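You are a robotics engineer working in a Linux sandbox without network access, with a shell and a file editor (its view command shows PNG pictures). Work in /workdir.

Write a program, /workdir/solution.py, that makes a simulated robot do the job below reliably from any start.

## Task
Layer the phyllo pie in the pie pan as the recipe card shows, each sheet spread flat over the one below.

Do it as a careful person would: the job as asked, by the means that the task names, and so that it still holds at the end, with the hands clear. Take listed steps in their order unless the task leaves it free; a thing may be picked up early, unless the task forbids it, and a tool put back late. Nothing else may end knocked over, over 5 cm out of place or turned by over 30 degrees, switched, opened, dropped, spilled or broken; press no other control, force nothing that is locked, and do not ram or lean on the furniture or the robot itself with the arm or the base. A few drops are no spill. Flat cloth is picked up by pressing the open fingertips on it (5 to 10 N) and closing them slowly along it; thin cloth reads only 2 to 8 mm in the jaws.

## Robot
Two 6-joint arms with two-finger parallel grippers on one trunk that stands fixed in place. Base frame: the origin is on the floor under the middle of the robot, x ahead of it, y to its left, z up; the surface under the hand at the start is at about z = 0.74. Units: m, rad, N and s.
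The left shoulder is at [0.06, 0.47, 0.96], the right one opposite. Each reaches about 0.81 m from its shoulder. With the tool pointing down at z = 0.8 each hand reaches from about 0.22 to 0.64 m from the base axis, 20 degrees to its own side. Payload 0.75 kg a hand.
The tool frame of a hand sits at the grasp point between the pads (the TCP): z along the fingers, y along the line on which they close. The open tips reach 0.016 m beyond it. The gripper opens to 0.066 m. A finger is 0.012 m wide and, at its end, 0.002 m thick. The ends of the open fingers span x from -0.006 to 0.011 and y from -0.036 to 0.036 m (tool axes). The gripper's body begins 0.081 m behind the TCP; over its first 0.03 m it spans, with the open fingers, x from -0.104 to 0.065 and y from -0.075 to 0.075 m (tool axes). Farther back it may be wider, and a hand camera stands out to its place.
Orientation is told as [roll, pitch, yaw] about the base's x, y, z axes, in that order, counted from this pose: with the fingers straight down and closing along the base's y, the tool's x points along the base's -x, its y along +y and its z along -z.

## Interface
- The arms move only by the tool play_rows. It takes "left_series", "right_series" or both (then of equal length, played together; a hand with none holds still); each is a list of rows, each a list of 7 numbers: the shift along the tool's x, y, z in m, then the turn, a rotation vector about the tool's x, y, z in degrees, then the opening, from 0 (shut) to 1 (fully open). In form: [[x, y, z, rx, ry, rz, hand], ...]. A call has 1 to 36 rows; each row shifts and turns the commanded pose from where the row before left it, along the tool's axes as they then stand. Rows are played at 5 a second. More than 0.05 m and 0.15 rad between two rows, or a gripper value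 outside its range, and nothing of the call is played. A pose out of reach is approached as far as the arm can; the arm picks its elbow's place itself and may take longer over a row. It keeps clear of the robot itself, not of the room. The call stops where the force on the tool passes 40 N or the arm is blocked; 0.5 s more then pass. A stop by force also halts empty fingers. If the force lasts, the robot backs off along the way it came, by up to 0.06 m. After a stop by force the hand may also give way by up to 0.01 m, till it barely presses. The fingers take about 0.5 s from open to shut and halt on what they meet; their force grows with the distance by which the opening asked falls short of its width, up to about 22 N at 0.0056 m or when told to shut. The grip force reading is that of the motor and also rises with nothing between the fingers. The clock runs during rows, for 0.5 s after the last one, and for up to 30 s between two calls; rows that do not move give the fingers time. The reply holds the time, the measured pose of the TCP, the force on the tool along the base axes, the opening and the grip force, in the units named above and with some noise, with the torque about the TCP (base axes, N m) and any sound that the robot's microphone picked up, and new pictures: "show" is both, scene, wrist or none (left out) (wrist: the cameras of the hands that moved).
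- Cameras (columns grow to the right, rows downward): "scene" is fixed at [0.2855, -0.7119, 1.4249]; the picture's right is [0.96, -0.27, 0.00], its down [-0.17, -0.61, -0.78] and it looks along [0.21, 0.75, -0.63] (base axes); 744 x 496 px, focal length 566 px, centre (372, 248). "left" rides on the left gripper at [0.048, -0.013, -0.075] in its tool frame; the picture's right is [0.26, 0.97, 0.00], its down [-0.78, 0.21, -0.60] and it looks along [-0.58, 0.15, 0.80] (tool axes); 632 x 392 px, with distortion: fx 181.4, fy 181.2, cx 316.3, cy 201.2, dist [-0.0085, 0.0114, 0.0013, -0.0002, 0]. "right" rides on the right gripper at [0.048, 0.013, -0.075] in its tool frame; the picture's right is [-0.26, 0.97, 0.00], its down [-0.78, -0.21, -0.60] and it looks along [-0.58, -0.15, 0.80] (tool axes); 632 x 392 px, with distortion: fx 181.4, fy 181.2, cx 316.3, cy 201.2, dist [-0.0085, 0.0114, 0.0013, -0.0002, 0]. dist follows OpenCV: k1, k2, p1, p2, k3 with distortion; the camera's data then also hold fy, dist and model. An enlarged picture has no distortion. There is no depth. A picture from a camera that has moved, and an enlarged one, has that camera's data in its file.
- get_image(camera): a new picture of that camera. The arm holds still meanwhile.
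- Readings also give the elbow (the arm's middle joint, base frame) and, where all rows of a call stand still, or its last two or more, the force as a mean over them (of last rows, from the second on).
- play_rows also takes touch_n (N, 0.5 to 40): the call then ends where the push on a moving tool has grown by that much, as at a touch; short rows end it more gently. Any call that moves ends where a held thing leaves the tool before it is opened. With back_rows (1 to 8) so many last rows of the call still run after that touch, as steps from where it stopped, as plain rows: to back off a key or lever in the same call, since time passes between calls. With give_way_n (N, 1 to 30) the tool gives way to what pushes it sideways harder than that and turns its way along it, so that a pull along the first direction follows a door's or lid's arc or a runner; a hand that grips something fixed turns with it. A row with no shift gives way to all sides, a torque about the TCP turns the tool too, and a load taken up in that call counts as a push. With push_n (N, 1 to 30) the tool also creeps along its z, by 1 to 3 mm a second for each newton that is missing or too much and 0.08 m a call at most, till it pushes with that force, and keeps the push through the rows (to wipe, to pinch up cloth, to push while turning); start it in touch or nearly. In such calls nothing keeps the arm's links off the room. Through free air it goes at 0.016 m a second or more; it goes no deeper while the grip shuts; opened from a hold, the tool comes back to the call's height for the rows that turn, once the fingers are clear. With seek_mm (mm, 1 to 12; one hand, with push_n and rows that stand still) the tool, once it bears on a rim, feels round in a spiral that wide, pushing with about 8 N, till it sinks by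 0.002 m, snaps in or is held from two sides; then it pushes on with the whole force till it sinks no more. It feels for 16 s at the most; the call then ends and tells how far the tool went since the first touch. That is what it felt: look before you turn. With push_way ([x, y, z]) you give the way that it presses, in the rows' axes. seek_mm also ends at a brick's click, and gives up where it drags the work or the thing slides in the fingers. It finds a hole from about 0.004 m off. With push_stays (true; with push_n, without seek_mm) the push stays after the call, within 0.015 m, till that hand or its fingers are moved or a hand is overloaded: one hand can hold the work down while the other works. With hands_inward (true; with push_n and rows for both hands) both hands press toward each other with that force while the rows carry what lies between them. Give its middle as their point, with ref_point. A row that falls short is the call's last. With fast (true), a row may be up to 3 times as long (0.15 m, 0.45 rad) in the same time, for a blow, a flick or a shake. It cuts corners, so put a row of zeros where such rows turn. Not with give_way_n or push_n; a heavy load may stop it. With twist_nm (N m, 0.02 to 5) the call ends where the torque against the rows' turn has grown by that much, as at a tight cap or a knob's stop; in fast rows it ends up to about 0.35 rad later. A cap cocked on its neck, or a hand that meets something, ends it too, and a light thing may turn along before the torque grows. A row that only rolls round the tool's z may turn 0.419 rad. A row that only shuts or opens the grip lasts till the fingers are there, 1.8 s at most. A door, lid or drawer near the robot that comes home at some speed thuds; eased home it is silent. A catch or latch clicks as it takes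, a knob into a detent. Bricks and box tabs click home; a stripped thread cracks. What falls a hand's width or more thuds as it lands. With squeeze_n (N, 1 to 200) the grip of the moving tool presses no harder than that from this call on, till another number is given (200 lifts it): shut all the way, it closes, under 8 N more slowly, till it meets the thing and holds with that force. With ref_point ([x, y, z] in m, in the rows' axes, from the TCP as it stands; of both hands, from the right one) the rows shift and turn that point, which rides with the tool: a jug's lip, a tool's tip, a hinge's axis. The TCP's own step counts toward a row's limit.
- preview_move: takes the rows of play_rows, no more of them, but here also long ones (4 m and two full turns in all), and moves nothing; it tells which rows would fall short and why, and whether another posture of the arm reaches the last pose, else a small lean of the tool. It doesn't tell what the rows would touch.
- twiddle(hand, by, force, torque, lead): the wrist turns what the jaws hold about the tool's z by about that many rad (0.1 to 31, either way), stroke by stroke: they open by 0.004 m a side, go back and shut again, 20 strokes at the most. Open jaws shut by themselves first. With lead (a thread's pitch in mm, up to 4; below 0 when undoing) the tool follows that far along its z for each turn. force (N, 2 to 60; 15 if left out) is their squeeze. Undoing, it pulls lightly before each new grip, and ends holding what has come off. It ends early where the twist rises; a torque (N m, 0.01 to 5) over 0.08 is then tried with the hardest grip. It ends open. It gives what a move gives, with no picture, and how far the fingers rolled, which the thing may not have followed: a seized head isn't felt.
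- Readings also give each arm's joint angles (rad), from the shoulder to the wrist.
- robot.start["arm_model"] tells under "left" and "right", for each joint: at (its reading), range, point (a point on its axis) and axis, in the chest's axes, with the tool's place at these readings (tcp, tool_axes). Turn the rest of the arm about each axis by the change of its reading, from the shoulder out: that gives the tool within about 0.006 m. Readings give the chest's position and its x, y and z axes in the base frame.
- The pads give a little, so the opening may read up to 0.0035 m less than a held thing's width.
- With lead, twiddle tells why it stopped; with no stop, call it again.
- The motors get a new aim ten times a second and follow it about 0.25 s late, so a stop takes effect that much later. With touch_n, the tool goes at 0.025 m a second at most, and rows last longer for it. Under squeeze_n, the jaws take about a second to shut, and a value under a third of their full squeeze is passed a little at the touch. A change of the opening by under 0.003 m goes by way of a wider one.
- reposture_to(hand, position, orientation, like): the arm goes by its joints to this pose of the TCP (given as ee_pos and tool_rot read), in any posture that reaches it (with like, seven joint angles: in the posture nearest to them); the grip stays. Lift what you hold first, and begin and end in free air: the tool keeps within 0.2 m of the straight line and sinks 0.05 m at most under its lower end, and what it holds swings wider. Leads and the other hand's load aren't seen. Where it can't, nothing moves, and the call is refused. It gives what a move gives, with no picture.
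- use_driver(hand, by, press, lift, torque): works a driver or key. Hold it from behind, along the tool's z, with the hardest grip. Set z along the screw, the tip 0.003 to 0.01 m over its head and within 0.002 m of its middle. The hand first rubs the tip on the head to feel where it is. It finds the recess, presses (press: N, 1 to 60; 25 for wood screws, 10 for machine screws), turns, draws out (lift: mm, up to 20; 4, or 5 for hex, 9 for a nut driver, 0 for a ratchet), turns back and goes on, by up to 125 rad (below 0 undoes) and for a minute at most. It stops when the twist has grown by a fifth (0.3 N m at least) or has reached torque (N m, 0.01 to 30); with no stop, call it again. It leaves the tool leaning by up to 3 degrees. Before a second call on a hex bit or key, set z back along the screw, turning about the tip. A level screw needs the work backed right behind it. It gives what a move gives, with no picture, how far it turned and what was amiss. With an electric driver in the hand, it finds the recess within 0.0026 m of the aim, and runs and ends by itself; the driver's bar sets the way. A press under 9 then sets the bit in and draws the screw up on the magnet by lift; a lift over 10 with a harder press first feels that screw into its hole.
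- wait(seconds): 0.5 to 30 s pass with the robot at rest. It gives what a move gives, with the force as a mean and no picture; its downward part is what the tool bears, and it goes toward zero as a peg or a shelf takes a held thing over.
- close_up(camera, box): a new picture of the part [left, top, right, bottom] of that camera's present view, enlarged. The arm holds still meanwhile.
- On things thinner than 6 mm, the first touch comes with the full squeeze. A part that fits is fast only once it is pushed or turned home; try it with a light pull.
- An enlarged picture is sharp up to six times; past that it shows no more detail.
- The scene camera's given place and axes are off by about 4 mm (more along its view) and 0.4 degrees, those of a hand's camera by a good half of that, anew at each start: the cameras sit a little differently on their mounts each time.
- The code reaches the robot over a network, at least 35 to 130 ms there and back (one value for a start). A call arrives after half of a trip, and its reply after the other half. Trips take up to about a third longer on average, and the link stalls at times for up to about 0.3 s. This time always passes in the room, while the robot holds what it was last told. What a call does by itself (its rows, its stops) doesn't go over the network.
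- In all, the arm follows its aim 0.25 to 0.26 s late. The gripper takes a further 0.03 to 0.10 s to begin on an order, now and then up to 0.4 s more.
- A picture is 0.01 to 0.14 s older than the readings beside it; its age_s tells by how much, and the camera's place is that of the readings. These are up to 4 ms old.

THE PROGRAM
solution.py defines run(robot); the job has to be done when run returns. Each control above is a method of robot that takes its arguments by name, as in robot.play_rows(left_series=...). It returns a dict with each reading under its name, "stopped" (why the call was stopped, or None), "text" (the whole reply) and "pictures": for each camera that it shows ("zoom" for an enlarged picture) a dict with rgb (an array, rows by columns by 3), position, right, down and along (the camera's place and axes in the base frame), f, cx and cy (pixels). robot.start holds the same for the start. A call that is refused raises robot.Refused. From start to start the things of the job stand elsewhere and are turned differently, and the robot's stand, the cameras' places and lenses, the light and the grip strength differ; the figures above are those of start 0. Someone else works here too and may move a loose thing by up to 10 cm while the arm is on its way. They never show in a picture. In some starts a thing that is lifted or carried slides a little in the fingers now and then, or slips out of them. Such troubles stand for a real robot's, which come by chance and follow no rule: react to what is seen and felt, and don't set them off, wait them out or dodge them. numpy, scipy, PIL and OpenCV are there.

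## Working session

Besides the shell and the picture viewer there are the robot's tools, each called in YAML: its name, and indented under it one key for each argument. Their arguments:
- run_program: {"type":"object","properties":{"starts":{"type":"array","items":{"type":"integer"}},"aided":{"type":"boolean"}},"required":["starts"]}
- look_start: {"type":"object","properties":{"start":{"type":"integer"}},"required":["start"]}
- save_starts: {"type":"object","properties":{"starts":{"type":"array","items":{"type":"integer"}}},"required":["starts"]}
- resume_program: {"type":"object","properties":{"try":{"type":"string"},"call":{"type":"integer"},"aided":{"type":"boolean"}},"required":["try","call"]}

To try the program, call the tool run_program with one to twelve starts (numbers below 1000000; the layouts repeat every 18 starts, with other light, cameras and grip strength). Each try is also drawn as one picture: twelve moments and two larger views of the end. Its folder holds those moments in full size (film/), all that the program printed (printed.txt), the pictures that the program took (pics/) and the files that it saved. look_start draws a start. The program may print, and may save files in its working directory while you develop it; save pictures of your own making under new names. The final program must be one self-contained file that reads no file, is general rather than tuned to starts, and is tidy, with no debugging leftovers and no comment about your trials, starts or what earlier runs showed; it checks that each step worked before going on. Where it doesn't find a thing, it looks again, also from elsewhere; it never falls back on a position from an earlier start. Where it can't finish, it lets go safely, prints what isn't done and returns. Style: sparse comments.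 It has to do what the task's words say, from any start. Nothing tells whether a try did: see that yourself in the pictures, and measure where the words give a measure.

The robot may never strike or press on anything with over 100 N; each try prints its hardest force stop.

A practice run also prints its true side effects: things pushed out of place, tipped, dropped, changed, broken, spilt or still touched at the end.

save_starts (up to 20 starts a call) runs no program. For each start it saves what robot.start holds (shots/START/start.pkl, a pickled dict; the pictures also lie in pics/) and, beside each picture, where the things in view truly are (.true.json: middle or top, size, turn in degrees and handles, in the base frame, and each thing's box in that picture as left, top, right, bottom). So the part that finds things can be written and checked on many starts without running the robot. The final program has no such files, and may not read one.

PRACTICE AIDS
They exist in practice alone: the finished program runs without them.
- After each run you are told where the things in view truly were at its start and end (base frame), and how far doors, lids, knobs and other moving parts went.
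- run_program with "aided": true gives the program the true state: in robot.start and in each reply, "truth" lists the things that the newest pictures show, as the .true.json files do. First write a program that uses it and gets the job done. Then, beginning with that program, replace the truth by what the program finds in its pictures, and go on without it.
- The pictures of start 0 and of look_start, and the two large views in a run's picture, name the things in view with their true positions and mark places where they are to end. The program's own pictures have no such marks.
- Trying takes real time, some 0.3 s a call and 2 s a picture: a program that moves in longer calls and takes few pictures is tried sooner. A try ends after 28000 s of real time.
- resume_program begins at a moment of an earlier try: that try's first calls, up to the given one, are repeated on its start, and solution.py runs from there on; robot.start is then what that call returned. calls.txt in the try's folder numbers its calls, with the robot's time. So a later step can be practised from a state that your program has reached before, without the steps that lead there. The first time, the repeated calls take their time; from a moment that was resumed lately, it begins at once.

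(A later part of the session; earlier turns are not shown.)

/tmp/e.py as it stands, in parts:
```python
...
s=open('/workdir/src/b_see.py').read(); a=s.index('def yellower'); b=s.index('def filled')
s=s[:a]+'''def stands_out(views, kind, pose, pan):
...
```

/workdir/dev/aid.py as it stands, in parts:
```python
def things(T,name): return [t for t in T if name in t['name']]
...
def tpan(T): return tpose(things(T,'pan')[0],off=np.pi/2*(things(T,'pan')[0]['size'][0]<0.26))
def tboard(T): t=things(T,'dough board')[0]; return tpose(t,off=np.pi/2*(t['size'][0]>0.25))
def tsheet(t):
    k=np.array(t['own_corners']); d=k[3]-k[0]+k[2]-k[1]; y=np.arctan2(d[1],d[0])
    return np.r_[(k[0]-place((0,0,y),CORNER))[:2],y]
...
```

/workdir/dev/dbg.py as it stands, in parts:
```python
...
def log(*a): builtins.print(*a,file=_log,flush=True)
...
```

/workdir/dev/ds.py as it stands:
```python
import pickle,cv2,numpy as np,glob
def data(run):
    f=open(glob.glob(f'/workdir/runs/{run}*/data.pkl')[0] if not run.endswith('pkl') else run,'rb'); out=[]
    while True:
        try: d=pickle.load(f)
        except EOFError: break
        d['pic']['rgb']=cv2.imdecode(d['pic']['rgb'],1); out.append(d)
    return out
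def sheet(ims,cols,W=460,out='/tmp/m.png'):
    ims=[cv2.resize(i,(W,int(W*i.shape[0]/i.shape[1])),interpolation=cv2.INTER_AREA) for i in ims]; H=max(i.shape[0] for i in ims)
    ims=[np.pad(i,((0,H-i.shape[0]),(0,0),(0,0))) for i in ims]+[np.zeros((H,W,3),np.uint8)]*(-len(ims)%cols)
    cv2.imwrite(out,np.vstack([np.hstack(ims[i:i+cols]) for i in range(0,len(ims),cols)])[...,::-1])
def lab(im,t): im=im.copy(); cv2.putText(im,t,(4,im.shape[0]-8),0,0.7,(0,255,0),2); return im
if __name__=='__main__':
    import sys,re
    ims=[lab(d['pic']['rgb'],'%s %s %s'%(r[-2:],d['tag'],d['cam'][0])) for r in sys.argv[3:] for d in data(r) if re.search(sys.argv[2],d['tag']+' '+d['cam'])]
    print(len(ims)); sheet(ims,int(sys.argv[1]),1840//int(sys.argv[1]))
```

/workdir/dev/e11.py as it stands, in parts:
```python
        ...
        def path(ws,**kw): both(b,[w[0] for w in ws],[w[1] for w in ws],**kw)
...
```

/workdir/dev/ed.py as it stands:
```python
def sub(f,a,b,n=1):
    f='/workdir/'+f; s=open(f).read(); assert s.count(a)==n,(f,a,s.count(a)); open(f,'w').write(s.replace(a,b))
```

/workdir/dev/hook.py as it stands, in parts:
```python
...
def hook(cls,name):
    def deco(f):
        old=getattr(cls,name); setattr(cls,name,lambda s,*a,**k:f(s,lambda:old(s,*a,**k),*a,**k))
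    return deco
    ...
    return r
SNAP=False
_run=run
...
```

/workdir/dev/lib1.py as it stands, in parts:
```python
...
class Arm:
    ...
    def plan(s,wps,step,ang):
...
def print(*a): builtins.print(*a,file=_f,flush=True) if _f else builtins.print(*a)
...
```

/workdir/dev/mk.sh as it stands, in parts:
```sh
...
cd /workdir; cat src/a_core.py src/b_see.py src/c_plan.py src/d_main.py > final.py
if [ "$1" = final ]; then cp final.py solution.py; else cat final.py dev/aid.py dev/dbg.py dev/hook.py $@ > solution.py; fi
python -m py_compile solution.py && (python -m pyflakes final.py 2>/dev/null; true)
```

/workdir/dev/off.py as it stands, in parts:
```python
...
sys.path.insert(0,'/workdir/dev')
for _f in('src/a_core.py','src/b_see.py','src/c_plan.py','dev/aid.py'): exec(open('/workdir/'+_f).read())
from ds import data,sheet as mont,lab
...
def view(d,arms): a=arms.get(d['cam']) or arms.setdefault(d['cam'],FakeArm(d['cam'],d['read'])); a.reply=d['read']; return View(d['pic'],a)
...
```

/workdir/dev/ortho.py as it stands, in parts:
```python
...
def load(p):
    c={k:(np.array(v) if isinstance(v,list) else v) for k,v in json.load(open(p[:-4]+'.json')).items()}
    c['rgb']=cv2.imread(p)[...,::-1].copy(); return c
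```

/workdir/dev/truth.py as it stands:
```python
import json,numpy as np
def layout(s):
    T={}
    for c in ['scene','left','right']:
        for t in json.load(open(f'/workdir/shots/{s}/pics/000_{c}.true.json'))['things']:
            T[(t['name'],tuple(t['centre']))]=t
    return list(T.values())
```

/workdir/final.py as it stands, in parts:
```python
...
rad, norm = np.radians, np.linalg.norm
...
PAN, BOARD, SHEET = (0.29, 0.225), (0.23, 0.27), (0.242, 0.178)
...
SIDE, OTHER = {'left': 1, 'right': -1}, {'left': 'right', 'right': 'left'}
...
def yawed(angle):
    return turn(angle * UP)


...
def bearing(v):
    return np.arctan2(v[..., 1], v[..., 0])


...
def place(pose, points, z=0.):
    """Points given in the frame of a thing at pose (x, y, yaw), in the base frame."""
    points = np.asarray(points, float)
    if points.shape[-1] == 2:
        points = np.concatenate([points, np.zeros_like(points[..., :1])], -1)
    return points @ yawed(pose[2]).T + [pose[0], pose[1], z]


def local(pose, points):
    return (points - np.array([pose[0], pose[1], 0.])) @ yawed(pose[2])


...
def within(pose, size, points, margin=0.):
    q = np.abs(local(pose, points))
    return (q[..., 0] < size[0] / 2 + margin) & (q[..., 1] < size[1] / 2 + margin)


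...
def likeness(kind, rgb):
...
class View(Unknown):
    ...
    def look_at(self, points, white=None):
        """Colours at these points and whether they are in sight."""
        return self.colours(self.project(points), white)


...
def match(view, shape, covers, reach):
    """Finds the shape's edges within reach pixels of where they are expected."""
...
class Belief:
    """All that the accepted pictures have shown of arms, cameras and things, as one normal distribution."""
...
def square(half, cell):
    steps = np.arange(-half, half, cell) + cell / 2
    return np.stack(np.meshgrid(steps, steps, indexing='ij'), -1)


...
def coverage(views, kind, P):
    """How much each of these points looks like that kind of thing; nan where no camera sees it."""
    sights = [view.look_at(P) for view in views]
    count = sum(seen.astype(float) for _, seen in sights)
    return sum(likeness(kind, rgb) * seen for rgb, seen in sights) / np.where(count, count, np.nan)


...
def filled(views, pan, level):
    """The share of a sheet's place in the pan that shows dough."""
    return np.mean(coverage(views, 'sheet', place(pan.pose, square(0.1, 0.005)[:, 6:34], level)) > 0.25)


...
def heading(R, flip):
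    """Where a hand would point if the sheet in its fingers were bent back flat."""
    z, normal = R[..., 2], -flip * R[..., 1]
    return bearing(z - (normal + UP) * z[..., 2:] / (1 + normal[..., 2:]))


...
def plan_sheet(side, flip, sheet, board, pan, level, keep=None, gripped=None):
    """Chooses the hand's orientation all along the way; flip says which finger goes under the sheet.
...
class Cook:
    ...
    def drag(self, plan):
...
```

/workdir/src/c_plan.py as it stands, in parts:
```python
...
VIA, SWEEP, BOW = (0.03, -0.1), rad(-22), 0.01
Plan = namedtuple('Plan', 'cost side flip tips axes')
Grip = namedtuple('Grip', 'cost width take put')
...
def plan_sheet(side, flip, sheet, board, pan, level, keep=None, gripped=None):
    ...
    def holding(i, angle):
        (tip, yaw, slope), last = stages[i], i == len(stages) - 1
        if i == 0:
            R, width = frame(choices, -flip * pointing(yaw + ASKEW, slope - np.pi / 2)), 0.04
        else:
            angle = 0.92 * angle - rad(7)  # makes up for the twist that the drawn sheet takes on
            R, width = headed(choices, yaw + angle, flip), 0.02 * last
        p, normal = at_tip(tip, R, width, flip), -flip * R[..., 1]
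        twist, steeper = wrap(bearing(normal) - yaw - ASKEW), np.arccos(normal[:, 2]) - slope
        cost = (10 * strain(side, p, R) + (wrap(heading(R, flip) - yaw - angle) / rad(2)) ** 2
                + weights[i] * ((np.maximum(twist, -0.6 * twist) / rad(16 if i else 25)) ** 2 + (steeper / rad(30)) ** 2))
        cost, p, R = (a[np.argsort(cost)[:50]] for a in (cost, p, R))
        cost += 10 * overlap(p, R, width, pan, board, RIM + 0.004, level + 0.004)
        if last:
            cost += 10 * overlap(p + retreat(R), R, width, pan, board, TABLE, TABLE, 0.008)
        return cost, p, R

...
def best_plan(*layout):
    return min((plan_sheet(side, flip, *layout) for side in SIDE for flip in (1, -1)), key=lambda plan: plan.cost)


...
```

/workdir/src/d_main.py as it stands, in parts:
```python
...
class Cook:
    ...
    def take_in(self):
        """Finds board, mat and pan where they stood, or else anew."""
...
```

View /tmp/m.png

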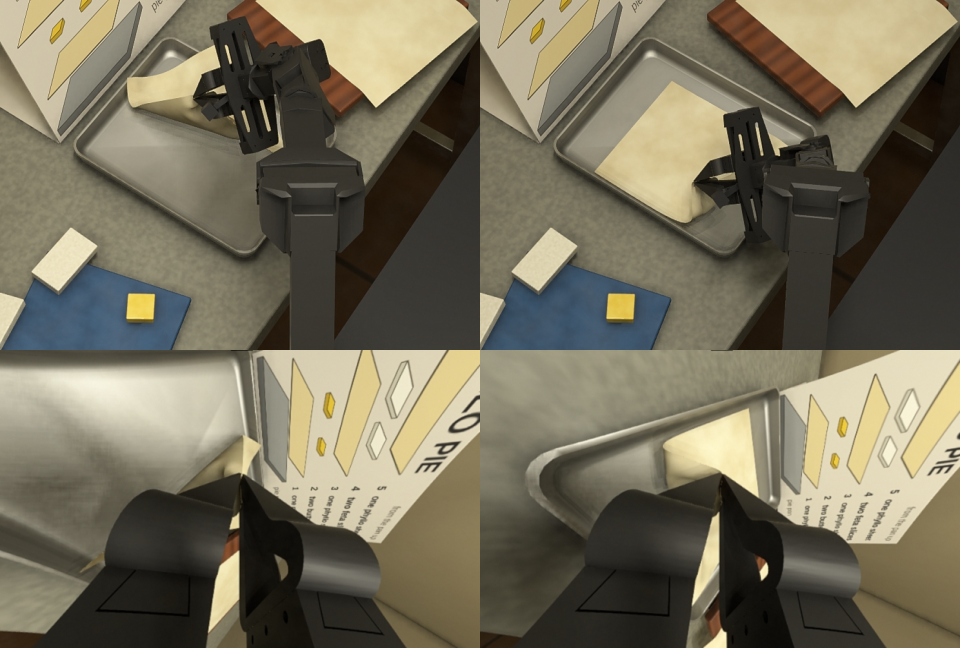

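```bash
cd /workdir && cat > dev/q4.py <<'E'
import re,glob,sys,numpy as np,collections
R=collections.defaultdict(list)
for r in sys.argv[1:]:
    for f in glob.glob('/workdir/runs/%s_*/log.txt'%r):
        n=int(f.split('start')[1].split('/')[0]); k=0
        for l in open(f):
            m=re.match(r'sheet (\w[+-]1) c *(\d+) s(-?\d+),(\d+) g(-?\d+),(\d+) e(-?\d+),(\d+).*open (\S+) short (-?\d+) mid (-?\d+),(-?\d+) yaw (-?\d+) z \[(.*?)\]',l)
            if m:
                k+=1; g=m.groups(); R[g[0]].append((r,n,n%18,k,*map(float,g[1:-1]),*map(int,g[-1].split())))
for k,v in R.items():
    A=np.array([x[4:] for x in v]); print(k,len(v),'g az',np.percentile(A[:,3],(0,25,50,75,100)),'mid',A[:,9:12].mean(0).round(1),A[:,9:12].std(0).round(1),'bad',[(x[:4],x[11:16]) for x in v if x[11]<0.97 or x[12]<-15])
for k in R:
    if k[1]=='-':
        for x in R[k]: print(k,x[:4],np.array(x[4:11]).astype(int),x[11],np.array(x[12:]).astype(int))
E
python dev/q4.py 037 038 039 042 043 045 051 052
```

```text
l+1 82 g az [-90. -76. -74. -66. -40.] mid [ 0.8 -0.6 -0.6] [6.2 7.9 4. ] bad []
r+1 99 g az [-51. -10.  -4.   2.  86.] mid [3.  0.6 2.5] [ 9.5 10.7  5.4] bad [(('038', 51, 15, 2), (0.65, -179.0, 30.0, 47.0, 25.0)), (('039', 42, 6, 1), (0.88, -92.0, -45.0, 10.0, 9.0)), (('043', 110, 2, 2), (0.97, -16.0, -21.0, 3.0, -7.0)), (('052', 179, 17, 3), (1.0, -25.0, 7.0, 24.0, 18.0)), (('052', 173, 11, 2), (1.0, -20.0, 14.0, 13.0, 11.0)), (('052', 169, 7, 3), (1.0, -21.0, -11.0, 6.0, 2.0))]
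l-1 23 g az [-34. -18.  -1.   3.  30.] mid [ 1.9 -2.8  2.4] [ 9.5 14.6  3.8] bad [(('051', 135, 9, 1), (0.95, -12.0, 16.0, -65.0, 0.0)), (('052', 135, 9, 1), (0.72, -151.0, 15.0, 12.0, 8.0))]
r-1 1 g az [8. 8. 8. 8. 8.] mid [ 6. -2.  2.] [0. 0. 0.] bad []
l-1 ('037', 49, 13, 2) [ 14 -18  45 -18  35 -34  51] 1.0 [-7 10  8  8  9  2 11 17]
l-1 ('037', 50, 14, 1) [  7  -2  45 -10  40 -10  40] 1.0 [  0 -10   4   1   2   0   0   0]
l-1 ('037', 46, 10, 1) [  6 -10  40   6  30  22  40] 1.0 [ 0 -2  2  5  0  0  0  0]
l-1 ('037', 46, 10, 2) [  8 -10  35  -2  30   6  35] 1.0 [ -1 -15  -4  -2   3   3   0   1]
l-1 ('037', 48, 12, 1) [ 30   6  51 -34  51 -18  73] 1.0 [-4 -4  6  6 20  0  0  6]
l-1 ('038', 46, 10, 1) [  6 -10  40   6  30  22  40] 1.0 [0 7 2 5 2 0 0 0]
l-1 ('038', 46, 10, 2) [  5 -10  35  -2  30  14  40] 1.0 [-1  7  5  4  2  3  1  1]
l-1 ('038', 45, 9, 1) [10 -2 45  6 35 22 40] 1.0 [0 0 2 2 2 0 0 0]
l-1 ('038', 48, 12, 1) [28  6 51 30 35 62 58] 1.0 [-2 11  1  7  0  0 11  0]
l-1 ('039', 50, 14, 1) [ 6 -2 45 -1 36 -2 40] 1.0 [ 0  1 -3  1  1  0  0  0]
l-1 ('039', 49, 13, 1) [ 15 -18  58  -1  45 -18  51] 1.0 [-9 27 -1  7  6  0 29  9]
l-1 ('039', 49, 13, 2) [ 13 -26  51 -18  45 -34  51] 1.0 [-5  9  8  7 11  0 15 17]
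l-1 ('039', 48, 12, 1) [ 29   6  51 -18  45  -2  73] 1.0 [-1  2  1  4 19  0  0  0]
l-1 ('042', 60, 6, 1) [ 16   2  46 -28  40 -10  58] 1.0 [ 0 -1  1  3  1  0  0  0]
l-1 ('042', 66, 12, 1) [ 26   2  50 -21  51  -4  73] 1.0 [-1  1  3  3 14  0  0  0]
l-1 ('042', 68, 14, 1) [  8 -10  46  -3  35  -4  40] 1.0 [ 0 -2 -1  0  4  0  0  0]
l-1 ('043', 118, 10, 1) [  7 -10  38   2  35   8  40] 1.0 [  0  -4 -10  -1   0   0   0   0]
l-1 ('043', 117, 9, 1) [ 6 -2 46  3 40  8 40] 1.0 [  0  -4 -10  -3   1   0   0   0]
l-1 ('045', 136, 10, 1) [  7 -10  38   2  35   8  40] 1.0 [ 0 -7 -7 -1 12  0  0  0]
l-1 ('051', 135, 9, 1) [ 6 -6 46  3 40  8 40] 0.95 [-12  16 -65   0   6  -1  -4   0]
l-1 ('051', 45, 9, 1) [35  2 42  3 35  8 40] 1.0 [ 0 -6 -9 -2  0  0  0  0]
l-1 ('051', 150, 6, 1) [ 44  -6  50 -27  46 -10  58] 1.0 [ -3  -8 -10  -6   6   1  17   0]
l-1 ('052', 135, 9, 1) [ 6 -6 46  3 40  8 40] 0.72 [-151   15   12    8   10    1    0    7]
r-1 ('042', 65, 11, 1) [15 -3 38  8 35 -4 40] 1.0 [ 0  6 -2  2  0  0  0  0]
```

```bash
cd /workdir && export OMP_NUM_THREADS=1 OPENBLAS_NUM_THREADS=1 && cat > dev/q5.py <<'E'
exec(open('/workdir/dev/off.py').read())
import pickle,glob,collections
R=collections.defaultdict(list)
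for r in sys.argv[1:]:
    for f in glob.glob('/workdir/runs/%s_*/drag.pkl'%r):
        n=int(f.split('start')[1].split('/')[0]); fh=open(f,'rb'); k=0
        while True:
            try: d=pickle.load(fh)
            except EOFError: break
            k+=1; rec=d['rec']
            if len(rec)<6 or any(x.get('K') is None for x in rec[:5]): continue
            pan=tpan(d['T']); cost,side,flip,tips,axes=d['plan']
            K=np.array([local(pan,x['K'])*1e3-[0,0,744] for x in rec[:5]]); tip=np.array([local(pan,x['tip'])*1e3-[0,0,744] for x in rec[:5]])
            R[side[0]+'%+d'%flip].append((r,n,k,K,tip))
np.set_printoptions(precision=0)
for key,v in R.items():
    K=np.array([x[3] for x in v]); print(key,len(v))
    for s in(2,3,4): print('  stage',(0,4,8,12,13)[s],K[:,s].mean(0).round().astype(int).tolist(),'sd',K[:,s].std(0).round().astype(int).tolist())
for x in R['l-1']: print(x[:3],x[3][2].round().astype(int).tolist(),x[3][3][1:].round().astype(int).tolist())
pickle.dump(dict(R),open('/tmp/q5.pkl','wb'))
E
python dev/q5.py 037 038 039 042 043 045
```

```text
l+1 62
  stage 8 [[-7, 37, 145], [-90, -65, 39], [122, -138, 15], [169, 27, 16]] sd [[8, 8, 4], [14, 29, 19], [18, 19, 9], [13, 25, 13]]
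  stage 12 [[-79, 80, 82], [-108, -77, 9], [130, -91, 6], [137, 85, 8]] sd [[6, 5, 5], [10, 8, 8], [10, 13, 8], [5, 14, 8]]
  stage 13 [[-108, 82, 47], [-118, -84, 6], [121, -87, 2], [121, 89, 4]] sd [[6, 4, 5], [12, 21, 18], [11, 16, 7], [7, 15, 6]]
r+1 78
  stage 8 [[-6, 32, 142], [-70, -87, 34], [153, -125, 9], [177, 47, 10]] sd [[9, 7, 5], [23, 21, 13], [25, 26, 10], [14, 33, 14]]
  stage 12 [[-79, 77, 79], [-97, -80, 9], [138, -81, 12], [136, 95, 11]] sd [[5, 5, 5], [15, 13, 7], [13, 19, 11], [15, 16, 9]]
  stage 13 [[-107, 78, 43], [-110, -87, 9], [126, -79, 5], [117, 96, 6]] sd [[5, 4, 6], [17, 19, 20], [16, 21, 9], [18, 17, 9]]
l-1 19
  stage 8 [[-12, 23, 143], [-78, -86, 30], [140, -143, 8], [181, 23, 18]] sd [[6, 5, 5], [24, 23, 15], [34, 31, 13], [14, 40, 10]]
  stage 12 [[-81, 71, 81], [-109, -78, 2], [130, -88, 7], [134, 88, 7]] sd [[6, 6, 5], [18, 8, 4], [14, 16, 12], [7, 15, 9]]
  stage 13 [[-109, 74, 46], [-114, -94, 1], [127, -80, 4], [117, 96, 3]] sd [[6, 4, 5], [15, 3, 1], [12, 14, 8], [7, 11, 6]]
r-1 1
  stage 8 [[2, 40, 138], [-87, -40, 10], [107, -163, 8], [200, -12, 18]] sd [[0, 0, 0], [0, 0, 0], [0, 0, 0], [0, 0, 0]]
  stage 12 [[-79, 76, 72], [-113, -73, 0], [130, -100, 0], [143, 75, 22]] sd [[0, 0, 0], [0, 0, 0], [0, 0, 0], [0, 0, 0]]
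  stage 13 [[-109, 73, 35], [-111, -95, 0], [132, -86, 0], [124, 93, 0]] sd [[0, 0, 0], [0, 0, 0], [0, 0, 0], [0, 0, 0]]
('037', 49, 2) [[-11, 21, 149], [-33, -116, 39], [195, -71, -4], [158, 102, 14]] [[-76, -87, 5], [160, -54, 21], [131, 110, 23]]
('037', 50, 1) [[-14, 20, 144], [-87, -55, 12], [135, -129, 20], [193, 37, 23]] [[-119, -68, 0], [124, -80, 0], [133, 96, 0]]
('037', 46, 1) [[-9, 25, 147], [-62, -105, 40], [150, -130, 18], [181, 45, 14]] [[-113, -74, 1], [130, -82, 0], [133, 97, 0]]
('037', 46, 2) [[-8, 30, 154], [-83, -105, 73], [114, -158, 3], [181, 3, 17]] [[-123, -71, 9], [115, -100, 0], [138, 77, 1]]
('037', 48, 1) [[-12, 22, 144], [-82, -87, 24], [151, -149, 3], [189, 21, 16]] [[-115, -74, 0], [127, -72, 0], [118, 105, 0]]
('038', 46, 1) [[-10, 31, 143], [-62, -88, 24], [172, -126, 6], [193, 51, 18]] [[-104, -75, 0], [139, -80, 0], [136, 98, 0]]
('038', 46, 2) [[-8, 28, 147], [-52, -116, 59], [147, -111, 20], [164, 66, 23]] [[-103, -81, 14], [137, -86, 0], [140, 92, 11]]
('038', 45, 1) [[-11, 27, 141], [-96, -54, 16], [110, -175, -4], [192, -30, 41]] [[-115, -74, 0], [125, -106, 0], [141, 70, 15]]
('038', 48, 1) [[-12, 23, 136], [-36, -121, 35], [199, -106, -4], [186, 71, 6]] [[-80, -91, 1], [150, -67, 29], [135, 109, 16]]
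('039', 50, 1) [[-11, 25, 145], [-101, -63, 34], [102, -171, 27], [193, -21, 28]] [[-124, -70, 1], [117, -104, 0], [139, 71, 8]]
('039', 49, 1) [[5, 22, 130], [-52, -103, 21], [177, -146, -4], [197, 31, -4]] [[-72, -92, 0], [154, -82, 35], [147, 94, 25]]
('039', 49, 2) [[-12, 25, 148], [-47, -96, 23], [181, -90, -4], [162, 88, -1]] [[-82, -82, 0], [146, -63, 26], [133, 109, 19]]
('039', 48, 1) [[-10, 20, 143], [-86, -73, 22], [136, -166, -1], [199, -8, 29]] [[-110, -76, 0], [132, -96, 0], [140, 81, 12]]
('042', 60, 1) [[-27, 8, 140], [-85, -106, 21], [155, -133, 17], [151, 45, 24]] [[-108, -93, 0], [135, -91, 0], [131, 87, 0]]
('042', 66, 1) [[-13, 13, 145], [-88, -94, 26], [145, -152, -1], [183, 16, 15]] [[-112, -83, 0], [131, -77, 0], [120, 101, 0]]
('042', 68, 1) [[-10, 30, 142], [-106, -60, 36], [96, -182, 30], [185, -31, 17]] [[-131, -63, 1], [109, -106, 0], [140, 69, 7]]
('043', 118, 1) [[-18, 24, 141], [-105, -68, 24], [108, -161, -2], [170, 0, 24]] [[-124, -79, 0], [117, -102, 0], [127, 76, 0]]
('043', 117, 1) [[-17, 19, 148], [-115, -44, 19], [76, -169, 30], [175, -23, 24]] [[-129, -75, 0], [109, -109, 16], [132, 66, 0]]
('045', 136, 1) [[-24, 21, 137], [-103, -84, 21], [117, -182, -4], [181, -21, 19]] [[-125, -83, 0], [117, -107, 6], [131, 71, 0]]
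```

```bash
cd /workdir && export OMP_NUM_THREADS=1 OPENBLAS_NUM_THREADS=1 && cat > dev/q6.py <<'E'
exec(open('/workdir/dev/off.py').read())
import pickle,glob,collections
X=[]
for r in sys.argv[1:]:
    for f in glob.glob('/workdir/runs/%s_*/drag.pkl'%r):
        n=int(f.split('start')[1].split('/')[0]); fh=open(f,'rb'); k=0
        while True:
            try: d=pickle.load(fh)
            except EOFError: break
            k+=1; rec=d['rec']
            if len(rec)<6 or any(x.get('K') is None for x in rec[:6]): continue
            pan=tpan(d['T']); cost,side,flip,tips,axes=d['plan']
            K=np.array([local(pan,x['K'])*1e3-[0,0,744] for x in rec]); tip=np.array([local(pan,x['tip'])*1e3-[0,0,744] for x in rec])
            Rs=[yawed(-pan[2])@x['R'] for x in rec]
            X.append(dict(r=r,n=n,k=k,side=side,flip=flip,K=K,tip=tip,R=Rs,plan=d['plan'],pan=pan,epan=d['pan'],board=d['board'],w=[x['w'] for x in rec]))
pickle.dump(X,open('/tmp/q6.pkl','wb')); print(len(X))
E
python dev/q6.py 037 038 039 042 043 045; cat > dev/q7.py <<'E'
exec(open('/workdir/dev/off.py').read())
import pickle,itertools
X=pickle.load(open('/tmp/q6.pkl','rb')); dg=np.degrees
def feats(x):
    K,R,fl=x['K'],x['R'],x['flip']; y0=dg(bearing(K[0,2]-K[0,1])); F={}
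    F['y0']=y0; F['flip']=fl; F['side']=SIDE[x['side']]; F['k']=x['k']; F['first']=x['k']==1
    h0=dg(heading(R[0],fl)); F['ang']=h0-y0; F['turn']=dg(heading(R[2],fl))-h0+y0
    for s,nm in((0,'0'),(1,'4'),(2,'8')):
        n=-fl*R[s][:,1]; F['nb'+nm]=dg(bearing(n))-(y0 if s==0 else 0); F['ns'+nm]=dg(np.arccos(n[2])); F['pitch'+nm]=dg(np.arcsin(-R[s][2,2]))
    F['turn4']=dg(heading(R[1],fl))-h0+y0
    F['gap']=-K[0,0,1]/10; F['ax']=K[0,0,0]/10
    b=yawed(-rad(y0))@(x['tip'][0]-K[0,0]); F['bx'],F['by']=b[:2]
    F['tx'],F['ty'],F['tz']=x['tip'][2]; F['w']=x['w'][2]*1e3
    return F
Fs=[feats(x) for x in X]; names=list(Fs[0]); A=np.array([[f[n] for n in names] for f in Fs],float)
T={'wing8':np.array([dg(bearing(x['K'][2,3]-x['K'][2,1])) for x in X]),'Bx8':np.array([x['K'][2,1,0] for x in X]),'yawE':np.array([dg(bearing(x['K'][-1,3]-x['K'][-1,0]+x['K'][-1,2]-x['K'][-1,1])) for x in X])}
def loo(cols,y,m):
    M=np.c_[np.ones(m.sum()),A[m][:,cols]]; H=M@np.linalg.pinv(M); c=np.linalg.pinv(M)@y[m]; return np.sqrt(np.mean(((y[m]-H@y[m])/(1-np.diag(H)+1e-9))**2)),c
if __name__=='__main__':
  print(dict(zip(names,A.std(0).round(1))))
  for t,y in T.items():
    m=np.ones(len(X),bool); cols=[]; print(t,'mean %.1f sd %.1f'%(y.mean(),y.std()),np.percentile(y,(0,5,95,100)))
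    for _ in range(7):
        j=min((j for j in range(len(names)) if j not in cols),key=lambda j:loo(cols+[j],y,m)[0]); cols.append(j); e,c=loo(cols,y,m); print('   %.1f'%e,' '.join('%s %.2f'%(names[j],v) for j,v in zip(cols,c[1:])))
E
python dev/q7.py
```

```text
160
{'y0': np.float64(14.1), 'flip': np.float64(0.7), 'side': np.float64(1.0), 'k': np.float64(0.8), 'first': np.float64(0.5), 'ang': np.float64(27.0), 'turn': np.float64(3.4), 'nb0': np.float64(10.7), 'ns0': np.float64(10.4), 'pitch0': np.float64(10.6), 'nb4': np.float64(4.2), 'ns4': np.float64(4.9), 'pitch4': np.float64(6.1), 'nb8': np.float64(6.6), 'ns8': np.float64(7.6), 'pitch8': np.float64(6.0), 'turn4': np.float64(3.3), 'gap': np.float64(4.5), 'ax': np.float64(4.4), 'bx': np.float64(7.3), 'by': np.float64(6.1), 'tx': np.float64(7.2), 'ty': np.float64(8.0), 'tz': np.float64(4.1), 'w': np.float64(0.2)}
wing8 mean 24.3 sd 10.9 [ 1.7  6.  41.4 48.7]
   10.3 side -3.85
   9.6 side -4.56 turn4 1.20
   9.2 side -4.02 turn4 1.19 gap 0.63
   9.1 side -4.02 turn4 0.66 gap 0.74 turn 0.71
   9.1 side -3.52 turn4 0.47 gap 0.60 turn 1.14 nb8 -0.34
   9.0 side -3.80 turn4 0.46 gap 0.63 turn 1.12 nb8 -0.41 ns8 -0.14
   9.0 side -3.79 turn4 0.52 gap 0.45 turn 1.07 nb8 -0.45 ns8 -0.15 first -2.64
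Bx8 mean -78.6 sd 22.4 [-121.2 -109.   -42.9   27. ]
   20.1 y0 0.74
   19.1 y0 0.57 nb0 0.67
   18.3 y0 0.55 nb0 0.67 turn4 1.70
   17.6 y0 0.25 nb0 0.67 turn4 2.34 nb8 -1.08
   17.3 y0 0.26 nb0 0.45 turn4 2.51 nb8 -0.94 side -4.33
   17.2 y0 0.31 nb0 0.37 turn4 1.40 nb8 -1.24 side -4.23 turn 1.66
   17.1 y0 0.30 nb0 0.42 turn4 1.41 nb8 -1.41 side -4.60 turn 1.56 ns8 -0.31
yawE mean 1.8 sd 4.6 [-9.8 -4.4  7.7 24.8]
   4.2 nb0 0.18
   4.0 nb0 0.18 ty 0.15
   3.8 nb0 0.17 ty 0.27 turn 0.49
   3.7 nb0 0.13 ty 0.27 turn 0.61 ns4 0.23
   3.7 nb0 0.11 ty 0.23 turn 0.61 ns4 0.22 gap 0.18
   3.7 nb0 0.09 ty 0.18 turn 0.57 ns4 0.22 gap 0.24 by 0.11
   3.6 nb0 0.08 ty 0.18 turn 0.57 ns4 0.17 gap 0.25 by 0.16 pitch0 0.07
```

```bash
cd /workdir && export OMP_NUM_THREADS=1 OPENBLAS_NUM_THREADS=1 && cat > dev/q8.py <<'E'
exec(open('/workdir/dev/q7.py').read().split("if __name__")[0])
w=T['wing8']; E=np.array([x['K'][-1] for x in X]); mid=E.mean(1); y=T['yawE']
for lo,hi in((0,8),(8,14),(14,20),(20,26),(26,32),(32,38),(38,50)):
    m=(w>=lo)&(w<hi); print(lo,hi,m.sum(),'mid',mid[m,:2].mean(0),mid[m,:2].std(0),'yaw %.1f %.1f'%(y[m].mean(),y[m].std()),'zmax %.0f'%E[m,:,2].max(1).mean(),'worst corner %.0f'%np.linalg.norm(E[m,:,:2]-np.array([(-121,89),(-121,-89),(121,-89),(121,89)]),axis=2).max(1).mean())
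rows=sorted((x['n']%18,x['k'],x['r'],x['side'][0]+'%+d'%x['flip'],round(w[i]),round(Fs[i]['ang']),round(Fs[i]['turn']),round(Fs[i]['y0']),round(Fs[i]['gap'])) for i,x in enumerate(X))
import itertools
for (L,k),g in itertools.groupby(rows,key=lambda r:r[:2]):
    g=list(g); print(L,k,'y0',g[0][7],'gap',g[0][8],' '.join('%s%s:%d(%d)'%(r[2][1:],r[3],r[4],r[6]) for r in g))
E
python dev/q8.py
```

```text
0 8 11 mid [-1.4  0.6] [5.7 9.4] yaw -0.1 3.2 zmax 6 worst corner 16
8 14 23 mid [-2.5 -2.3] [11.7  7.3] yaw -0.9 3.9 zmax 16 worst corner 21
14 20 29 mid [ 3.1 -2. ] [7.3 6.5] yaw -0.3 2.9 zmax 16 worst corner 16
20 26 28 mid [0.1 1.9] [6.3 9.1] yaw 1.5 3.7 zmax 16 worst corner 20
26 32 22 mid [5.4 4.2] [6.7 6.9] yaw 4.1 3.3 zmax 15 worst corner 22
32 38 27 mid [5.5 2.9] [ 8.5 11. ] yaw 3.5 5.6 zmax 14 worst corner 24
38 50 20 mid [6.  4.2] [7.7 8.5] yaw 4.3 5.2 zmax 14 worst corner 24
0 1 y0 -21 gap 14 38r+1:25(-9) 43r+1:14(-8) 45r+1:13(-8)
0 2 y0 -18 gap 18 38r+1:21(-7)
0 3 y0 -21 gap 21 38r+1:24(-10)
1 1 y0 -12 gap 18 38l+1:15(-6) 43l+1:24(-6) 45l+1:17(-9)
1 2 y0 -9 gap 21 38l+1:33(-5) 43l+1:39(-5) 45l+1:33(-5)
1 3 y0 -9 gap 24 38l+1:33(-5)
2 1 y0 -21 gap 17 38r+1:18(-8) 43r+1:18(-8) 45r+1:11(-8)
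2 2 y0 -20 gap 20 38r+1:16(-7) 43r+1:10(-8) 45r+1:19(-7)
2 3 y0 -21 gap 23 38r+1:13(-8) 45r+1:22(-9)
3 1 y0 16 gap 23 37r+1:35(-5) 38r+1:37(-4) 39r+1:42(-6) 42r+1:28(-14)
3 2 y0 15 gap 26 37r+1:37(-4) 38r+1:36(-6) 39r+1:42(-6) 42r+1:37(-14)
3 3 y0 12 gap 30 37r+1:42(-7) 38r+1:40(-6) 39r+1:39(-6) 42r+1:34(-14)
4 1 y0 9 gap 21 38l+1:25(-5) 43l+1:19(-10) 45l+1:19(-11)
4 2 y0 8 gap 24 38l+1:29(-6) 43l+1:20(-11) 45l+1:26(-11)
4 3 y0 7 gap 27 38l+1:28(-7)
5 1 y0 2 gap 16 37l+1:10(-3) 38r+1:46(-4) 39r+1:16(-8) 39r+1:33(-6) 42l+1:11(-13)
5 2 y0 -3 gap 20 37r+1:21(-7) 38r+1:36(-9) 39r+1:36(-7) 39r+1:48(-7) 42r+1:28(-11)
5 3 y0 -5 gap 23 38r+1:29(-6) 39r+1:2(-7) 39r+1:30(-6) 42r+1:27(-9)
6 1 y0 -23 gap 17 37r+1:13(-11) 38r+1:34(-7) 39r+1:14(-6) 42l-1:33(-2) 42r+1:23(-3)
6 2 y0 -24 gap 20 37l+1:29(-6) 38l+1:29(-5) 39l+1:32(-6) 42l+1:10(-2) 42l+1:20(-3)
6 3 y0 -24 gap 22 38l+1:18(-10) 39l+1:16(-6) 42l+1:19(-2) 42l+1:38(-3)
7 1 y0 12 gap 23 37r+1:33(-3) 39r+1:38(-5) 42l+1:13(-13)
7 2 y0 11 gap 26 37r+1:41(-2) 39r+1:38(-6) 42r+1:23(-12)
7 3 y0 13 gap 30 39r+1:32(-7) 42r+1:34(-15)
8 1 y0 -1 gap 17 37r+1:26(-5) 43r+1:26(-11) 45r+1:36(-12)
8 2 y0 -1 gap 20 37r+1:34(-6) 43r+1:16(-12) 45r+1:39(-12)
9 1 y0 -13 gap 14 38l-1:5(-4) 43l-1:4(-9)
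9 2 y0 -14 gap 18 38l+1:14(-9)
9 3 y0 -18 gap 21 38l+1:21(-7)
10 1 y0 -13 gap 17 37l-1:32(-4) 38l-1:29(-3) 43l-1:14(-8) 45l-1:13(-8)
10 2 y0 -11 gap 21 37l-1:22(-8) 38l-1:40(-4) 43l+1:6(-6) 45l+1:19(-5)
10 3 y0 -13 gap 24 38l+1:17(-8)
11 1 y0 12 gap 24 37r+1:37(-6) 39r+1:18(-6) 42r-1:6(-14)
11 2 y0 15 gap 28 37r+1:43(-7) 39r+1:41(-6) 42r+1:29(-14)
11 3 y0 19 gap 32 39r+1:37(-5) 42r+1:24(-14)
12 1 y0 -13 gap 15 37l-1:22(-6) 38l-1:41(-6) 39l-1:13(-5) 42l-1:22(-6)
12 2 y0 -15 gap 19 37l+1:18(-4) 38l+1:11(-10) 39l+1:18(-6) 42l+1:12(-6)
12 3 y0 -12 gap 22 38l+1:17(-7) 39l+1:10(-6) 42l+1:13(-5)
13 1 y0 9 gap 23 37l+1:22(-6) 39l-1:28(-6) 42l+1:7(-16)
13 2 y0 19 gap 27 37l-1:49(-3) 39l-1:41(-6) 42l+1:16(-16)
13 3 y0 5 gap 29 39l+1:27(-8) 42l+1:17(-15)
14 1 y0 2 gap 20 37l-1:18(-3) 39l-1:8(-5) 42l-1:6(-9)
14 2 y0 0 gap 23 37l+1:19(-5) 39l+1:31(-5) 42l+1:25(-10)
14 3 y0 -1 gap 26 39l+1:28(-7) 42l+1:21(-10)
15 1 y0 7 gap 26 37l+1:19(-6) 38l+1:20(-10) 39l+1:19(-6) 39l+1:34(-7) 42l+1:5(-15) 42l+1:21(-18)
15 2 y0 17 gap 29 37r+1:10(-9) 38r+1:33(-3) 39r+1:19(-6) 39r+1:20(-7) 42r+1:21(-15) 42r+1:23(-15)
15 3 y0 19 gap 32 39r+1:37(-6) 39r+1:44(-5) 42r+1:21(-15) 42r+1:28(-15)
16 1 y0 -1 gap 19 37l+1:3(-5) 39l+1:13(-5) 42l+1:3(-9)
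16 2 y0 -7 gap 23 37l+1:9(-7) 39l+1:27(-6) 42l+1:12(-9)
16 3 y0 -3 gap 26 39l+1:12(-6) 42l+1:29(-9)
17 1 y0 1 gap 19 38r+1:26(-8) 43r+1:29(-8) 45r+1:24(-13)
17 2 y0 0 gap 22 38r+1:40(-7) 43r+1:24(-11) 45r+1:30(-8)
17 3 y0 2 gap 26 38r+1:36(-5)
```

```bash
cd /workdir && export OMP_NUM_THREADS=1 OPENBLAS_NUM_THREADS=1 && cat > dev/q9.py <<'E'
exec(open('/workdir/dev/q4.py').read().split("for k,v in")[0])
for key,v in R.items():
    for k in(1,2,3):
        A=np.array([x[4:] for x in v if x[3]==k and x[11]>0.96 and not (x[0]=='052' and x[1] in(162,169,173,176,177,179))])
        if len(A): print(key,k,len(A),'mid/yaw',A[:,9:12].mean(0).round(1),A[:,9:12].std(0).round(1),'z',A[:,12:].mean(0).round(0))
E
python dev/q9.py 042 043 045 051 052; echo; python dev/q9.py 037 038 039
```

```text
l+1 1 12 mid/yaw [ 1.8 -0.5  0. ] [6.4 6.2 3.5] z [8. 0. 0. 2.]
l+1 2 18 mid/yaw [-3.1 -4.1 -2.8] [4.6 5.6 3.3] z [11.  2.  3.  4.]
l+1 3 12 mid/yaw [-3.2 -1.9 -1.8] [5.1 8.4 5. ] z [20.  6.  5.  1.]
r+1 1 13 mid/yaw [ 1.8 -8.7 -1. ] [5.4 4.  2.8] z [9. 0. 2. 0.]
r+1 2 15 mid/yaw [-1.3 -1.5 -0.7] [7.5 8.9 4. ] z [11.  2.  4.  4.]
r+1 3 10 mid/yaw [-1.1  0.4  2.2] [ 4.6 10.4  4.4] z [21.  6.  3.  9.]
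r-1 1 1 mid/yaw [ 6. -2.  2.] [0. 0. 0.] z [0. 0. 0. 0.]
l-1 1 8 mid/yaw [-3.9 -5.4 -0.9] [2.9 5.1 2.8] z [5. 0. 2. 0.]

l+1 1 10 mid/yaw [ 4.1  0.8 -0.5] [ 8.  11.6  4. ] z [14.  0.  3.  3.]
l+1 2 13 mid/yaw [2.7 4.8 1.6] [3.  6.6 2.9] z [12.  2.  0.  3.]
l+1 3 11 mid/yaw [3.5 0.3 0.5] [3.9 6.  2.8] z [17.  5.  1.  4.]
r+1 1 16 mid/yaw [ 8.3 -0.9  2.8] [6.6 6.  2.6] z [8. 0. 3. 1.]
r+1 2 18 mid/yaw [5.4 3.2 2.9] [7.  7.4 3.2] z [12.  2.  4.  5.]
r+1 3 13 mid/yaw [7.1 7.8 6.7] [7.7 9.8 5.6] z [24.  4.  9.  8.]
l-1 1 9 mid/yaw [3.6 1.6 4.2] [10.1  2.5  2.2] z [6. 0. 4. 2.]
l-1 2 4 mid/yaw [2.8 4.2 4.2] [10.3  4.9  3.9] z [6. 2. 7. 9.]
```

```bash
cd /workdir && export OMP_NUM_THREADS=1 OPENBLAS_NUM_THREADS=1 && cat > dev/q10.py <<'E'
exec(open('/workdir/dev/off.py').read())
for L in range(18):
    T=layout(L); S=sorted([tsheet(t) for t in things(T,'sheet')],key=lambda p:-p[1]); out=[]
    for k,s in enumerate(S):
        P=[plan_sheet(side,flip,s,tboard(T),tpan(T),0.744+0.005*k) for side in SIDE for flip in(1,-1)]
        out.append(' '.join('%4.0f'%min(p.cost,999) for p in P))
    print('%2d'%L,' | '.join(out))
E
time python dev/q10.py
```

```text
 0   96   97    7    8 |   56   71    5    8 |   82   98    5    9
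 1   15   84   45  116 |    8  116   46  140 |    7  130   51  157
 2  274  271    5    7 |  785  782    4    6 |  999  999    4    6
 3  679  697   13   14 |  999  999   14   15 |  999  999   17   18
 4   14   56   32   71 |   12   89   31   35 |   19  134   30   28
 5   31  168   25  134 |  221  297   33  138 |  644  724   33  143
 6   26   22   21   28 |   10   11   19   25 |    8   18   19   25
 7   33  176   26   30 |  161  283   25   24 |  554  669   24   25
 8  331  332    6    6 |  913  913    5    5 |  999  999    5    6
 9   12    8   11   11 |    7   16   10   11 |    8   16   11   15
10   10    8   48   89 |    7    8   42   70 |    7   11   39   49
11  123  157   13   13 |  540  555   16   16 |  954  974   21   21
12   60   28   46   51 |   11   24   46   53 |    6   23   42   61
13   17   21  264  321 |   15   24  237  298 |   13   27  227  297
14   11    9   29   39 |   10   17   33   39 |   10   20   37   40
15   18  161   58  170 |   90  178   51  159 |  199  307   54  167
16   11   89   27  102 |   10  116   28  129 |   10  156   27  135
17  405  505    5   16 |  902  999    5   18 |  999  999    5   28
real	2m27.166s
user	2m23.868s
sys	0m2.946s
```

```bash
cd /workdir && export OMP_NUM_THREADS=1 OPENBLAS_NUM_THREADS=1 && python - <<'E'
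import sys; sys.path.insert(0,'dev')
from ed import sub
sub('src/c_plan.py',"angle = 0.92 * angle - rad(7)  # makes up for the twist that the drawn sheet takes on","angle = 0.92 * angle - TWIST[side]")
sub('src/c_plan.py',"Plan = namedtuple(","TWIST = {'left': rad(4), 'right': rad(6.5)}  # how far a drawn sheet turns ahead of the hand\nPlan = namedtuple(")
sub('src/c_plan.py',"    return min((plan_sheet(side, flip, *layout) for side in SIDE for flip in (1, -1)), key=lambda plan: plan.cost)","    plans = (plan_sheet(side, flip, *layout) for side in SIDE for flip in (1, -1))\n    return min(plans, key=lambda plan: plan.cost - 3 * plan.flip)")
sub('dev/hook.py',"SNAP=False","SNAP=True")
E
dev/mk.sh; cat > dev/q11.py <<'E'
exec(open('/workdir/dev/off.py').read()); exec(open('/workdir/src/d_main.py').read())
import pickle,glob
from multiprocessing import Pool
def area(views,pan,level):
    sights=[view.look_at(place(pan.pose,square(0.145,0.005)[:,7:51],level)) for view in views]
    return np.mean([(likeness('sheet',rgb)*seen>0.25).sum() for rgb,seen in sights])*0.005**2/np.prod(SHEET), (coverage(views,'sheet',place(pan.pose,square(0.145,0.005)[:,7:51],level))>0.25).sum()*0.005**2/np.prod(SHEET)
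def one(f):
    D=data(f); out=[]; cook=Cook.__new__(Cook); cook.belief=Belief(); cook.room=None; arms={}; k=0; last=None
    S=[i for i in range(len(D)-1) if 'survey' in D[i]['tag'] and D[i]['cam']=='left' and D[i+1]['cam']=='right']
    for i in S:
        T=D[i]['truth']+D[i+1]['truth']
        if not things(T,'pan'): continue
        tp=tpan(T); inp={tuple(t['centre']):t for t in things(T,'sheet') if 'centre' in t and within(tp,PAN,np.array(t['centre']))}
        if len(inp)>k or last is None:
            cook.views=[view(x,arms) for x in D[i:i+2]]; last=i
            if not cook.take_in(): continue
            k=len(inp); out.append((f.split('/')[3],k,min([t['lies_open'] for t in inp.values()]+[1]),filled(cook.views,cook.pan,0.746),*area(cook.views,cook.pan,0.746)))
    return out
if __name__=='__main__':
    with Pool(2) as p: R=sum(p.map(one,[f for r in sys.argv[1:] for f in glob.glob('/workdir/runs/%s_*/data.pkl'%r)]),[])
    pickle.dump(R,open('/tmp/q11.pkl','wb'))
    for k in range(4):
        v=[x for x in R if x[1]==k]; print(k,len(v))
        for j in(3,5): print('  ',[(x[0][:3]+x[0][9:],x[2],round(float(x[3]),2),round(float(x[5]),2)) for x in sorted(v,key=lambda x:x[j]*(1 if k else -1))[:6]])
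E
echo
```

```text
(no output)
```

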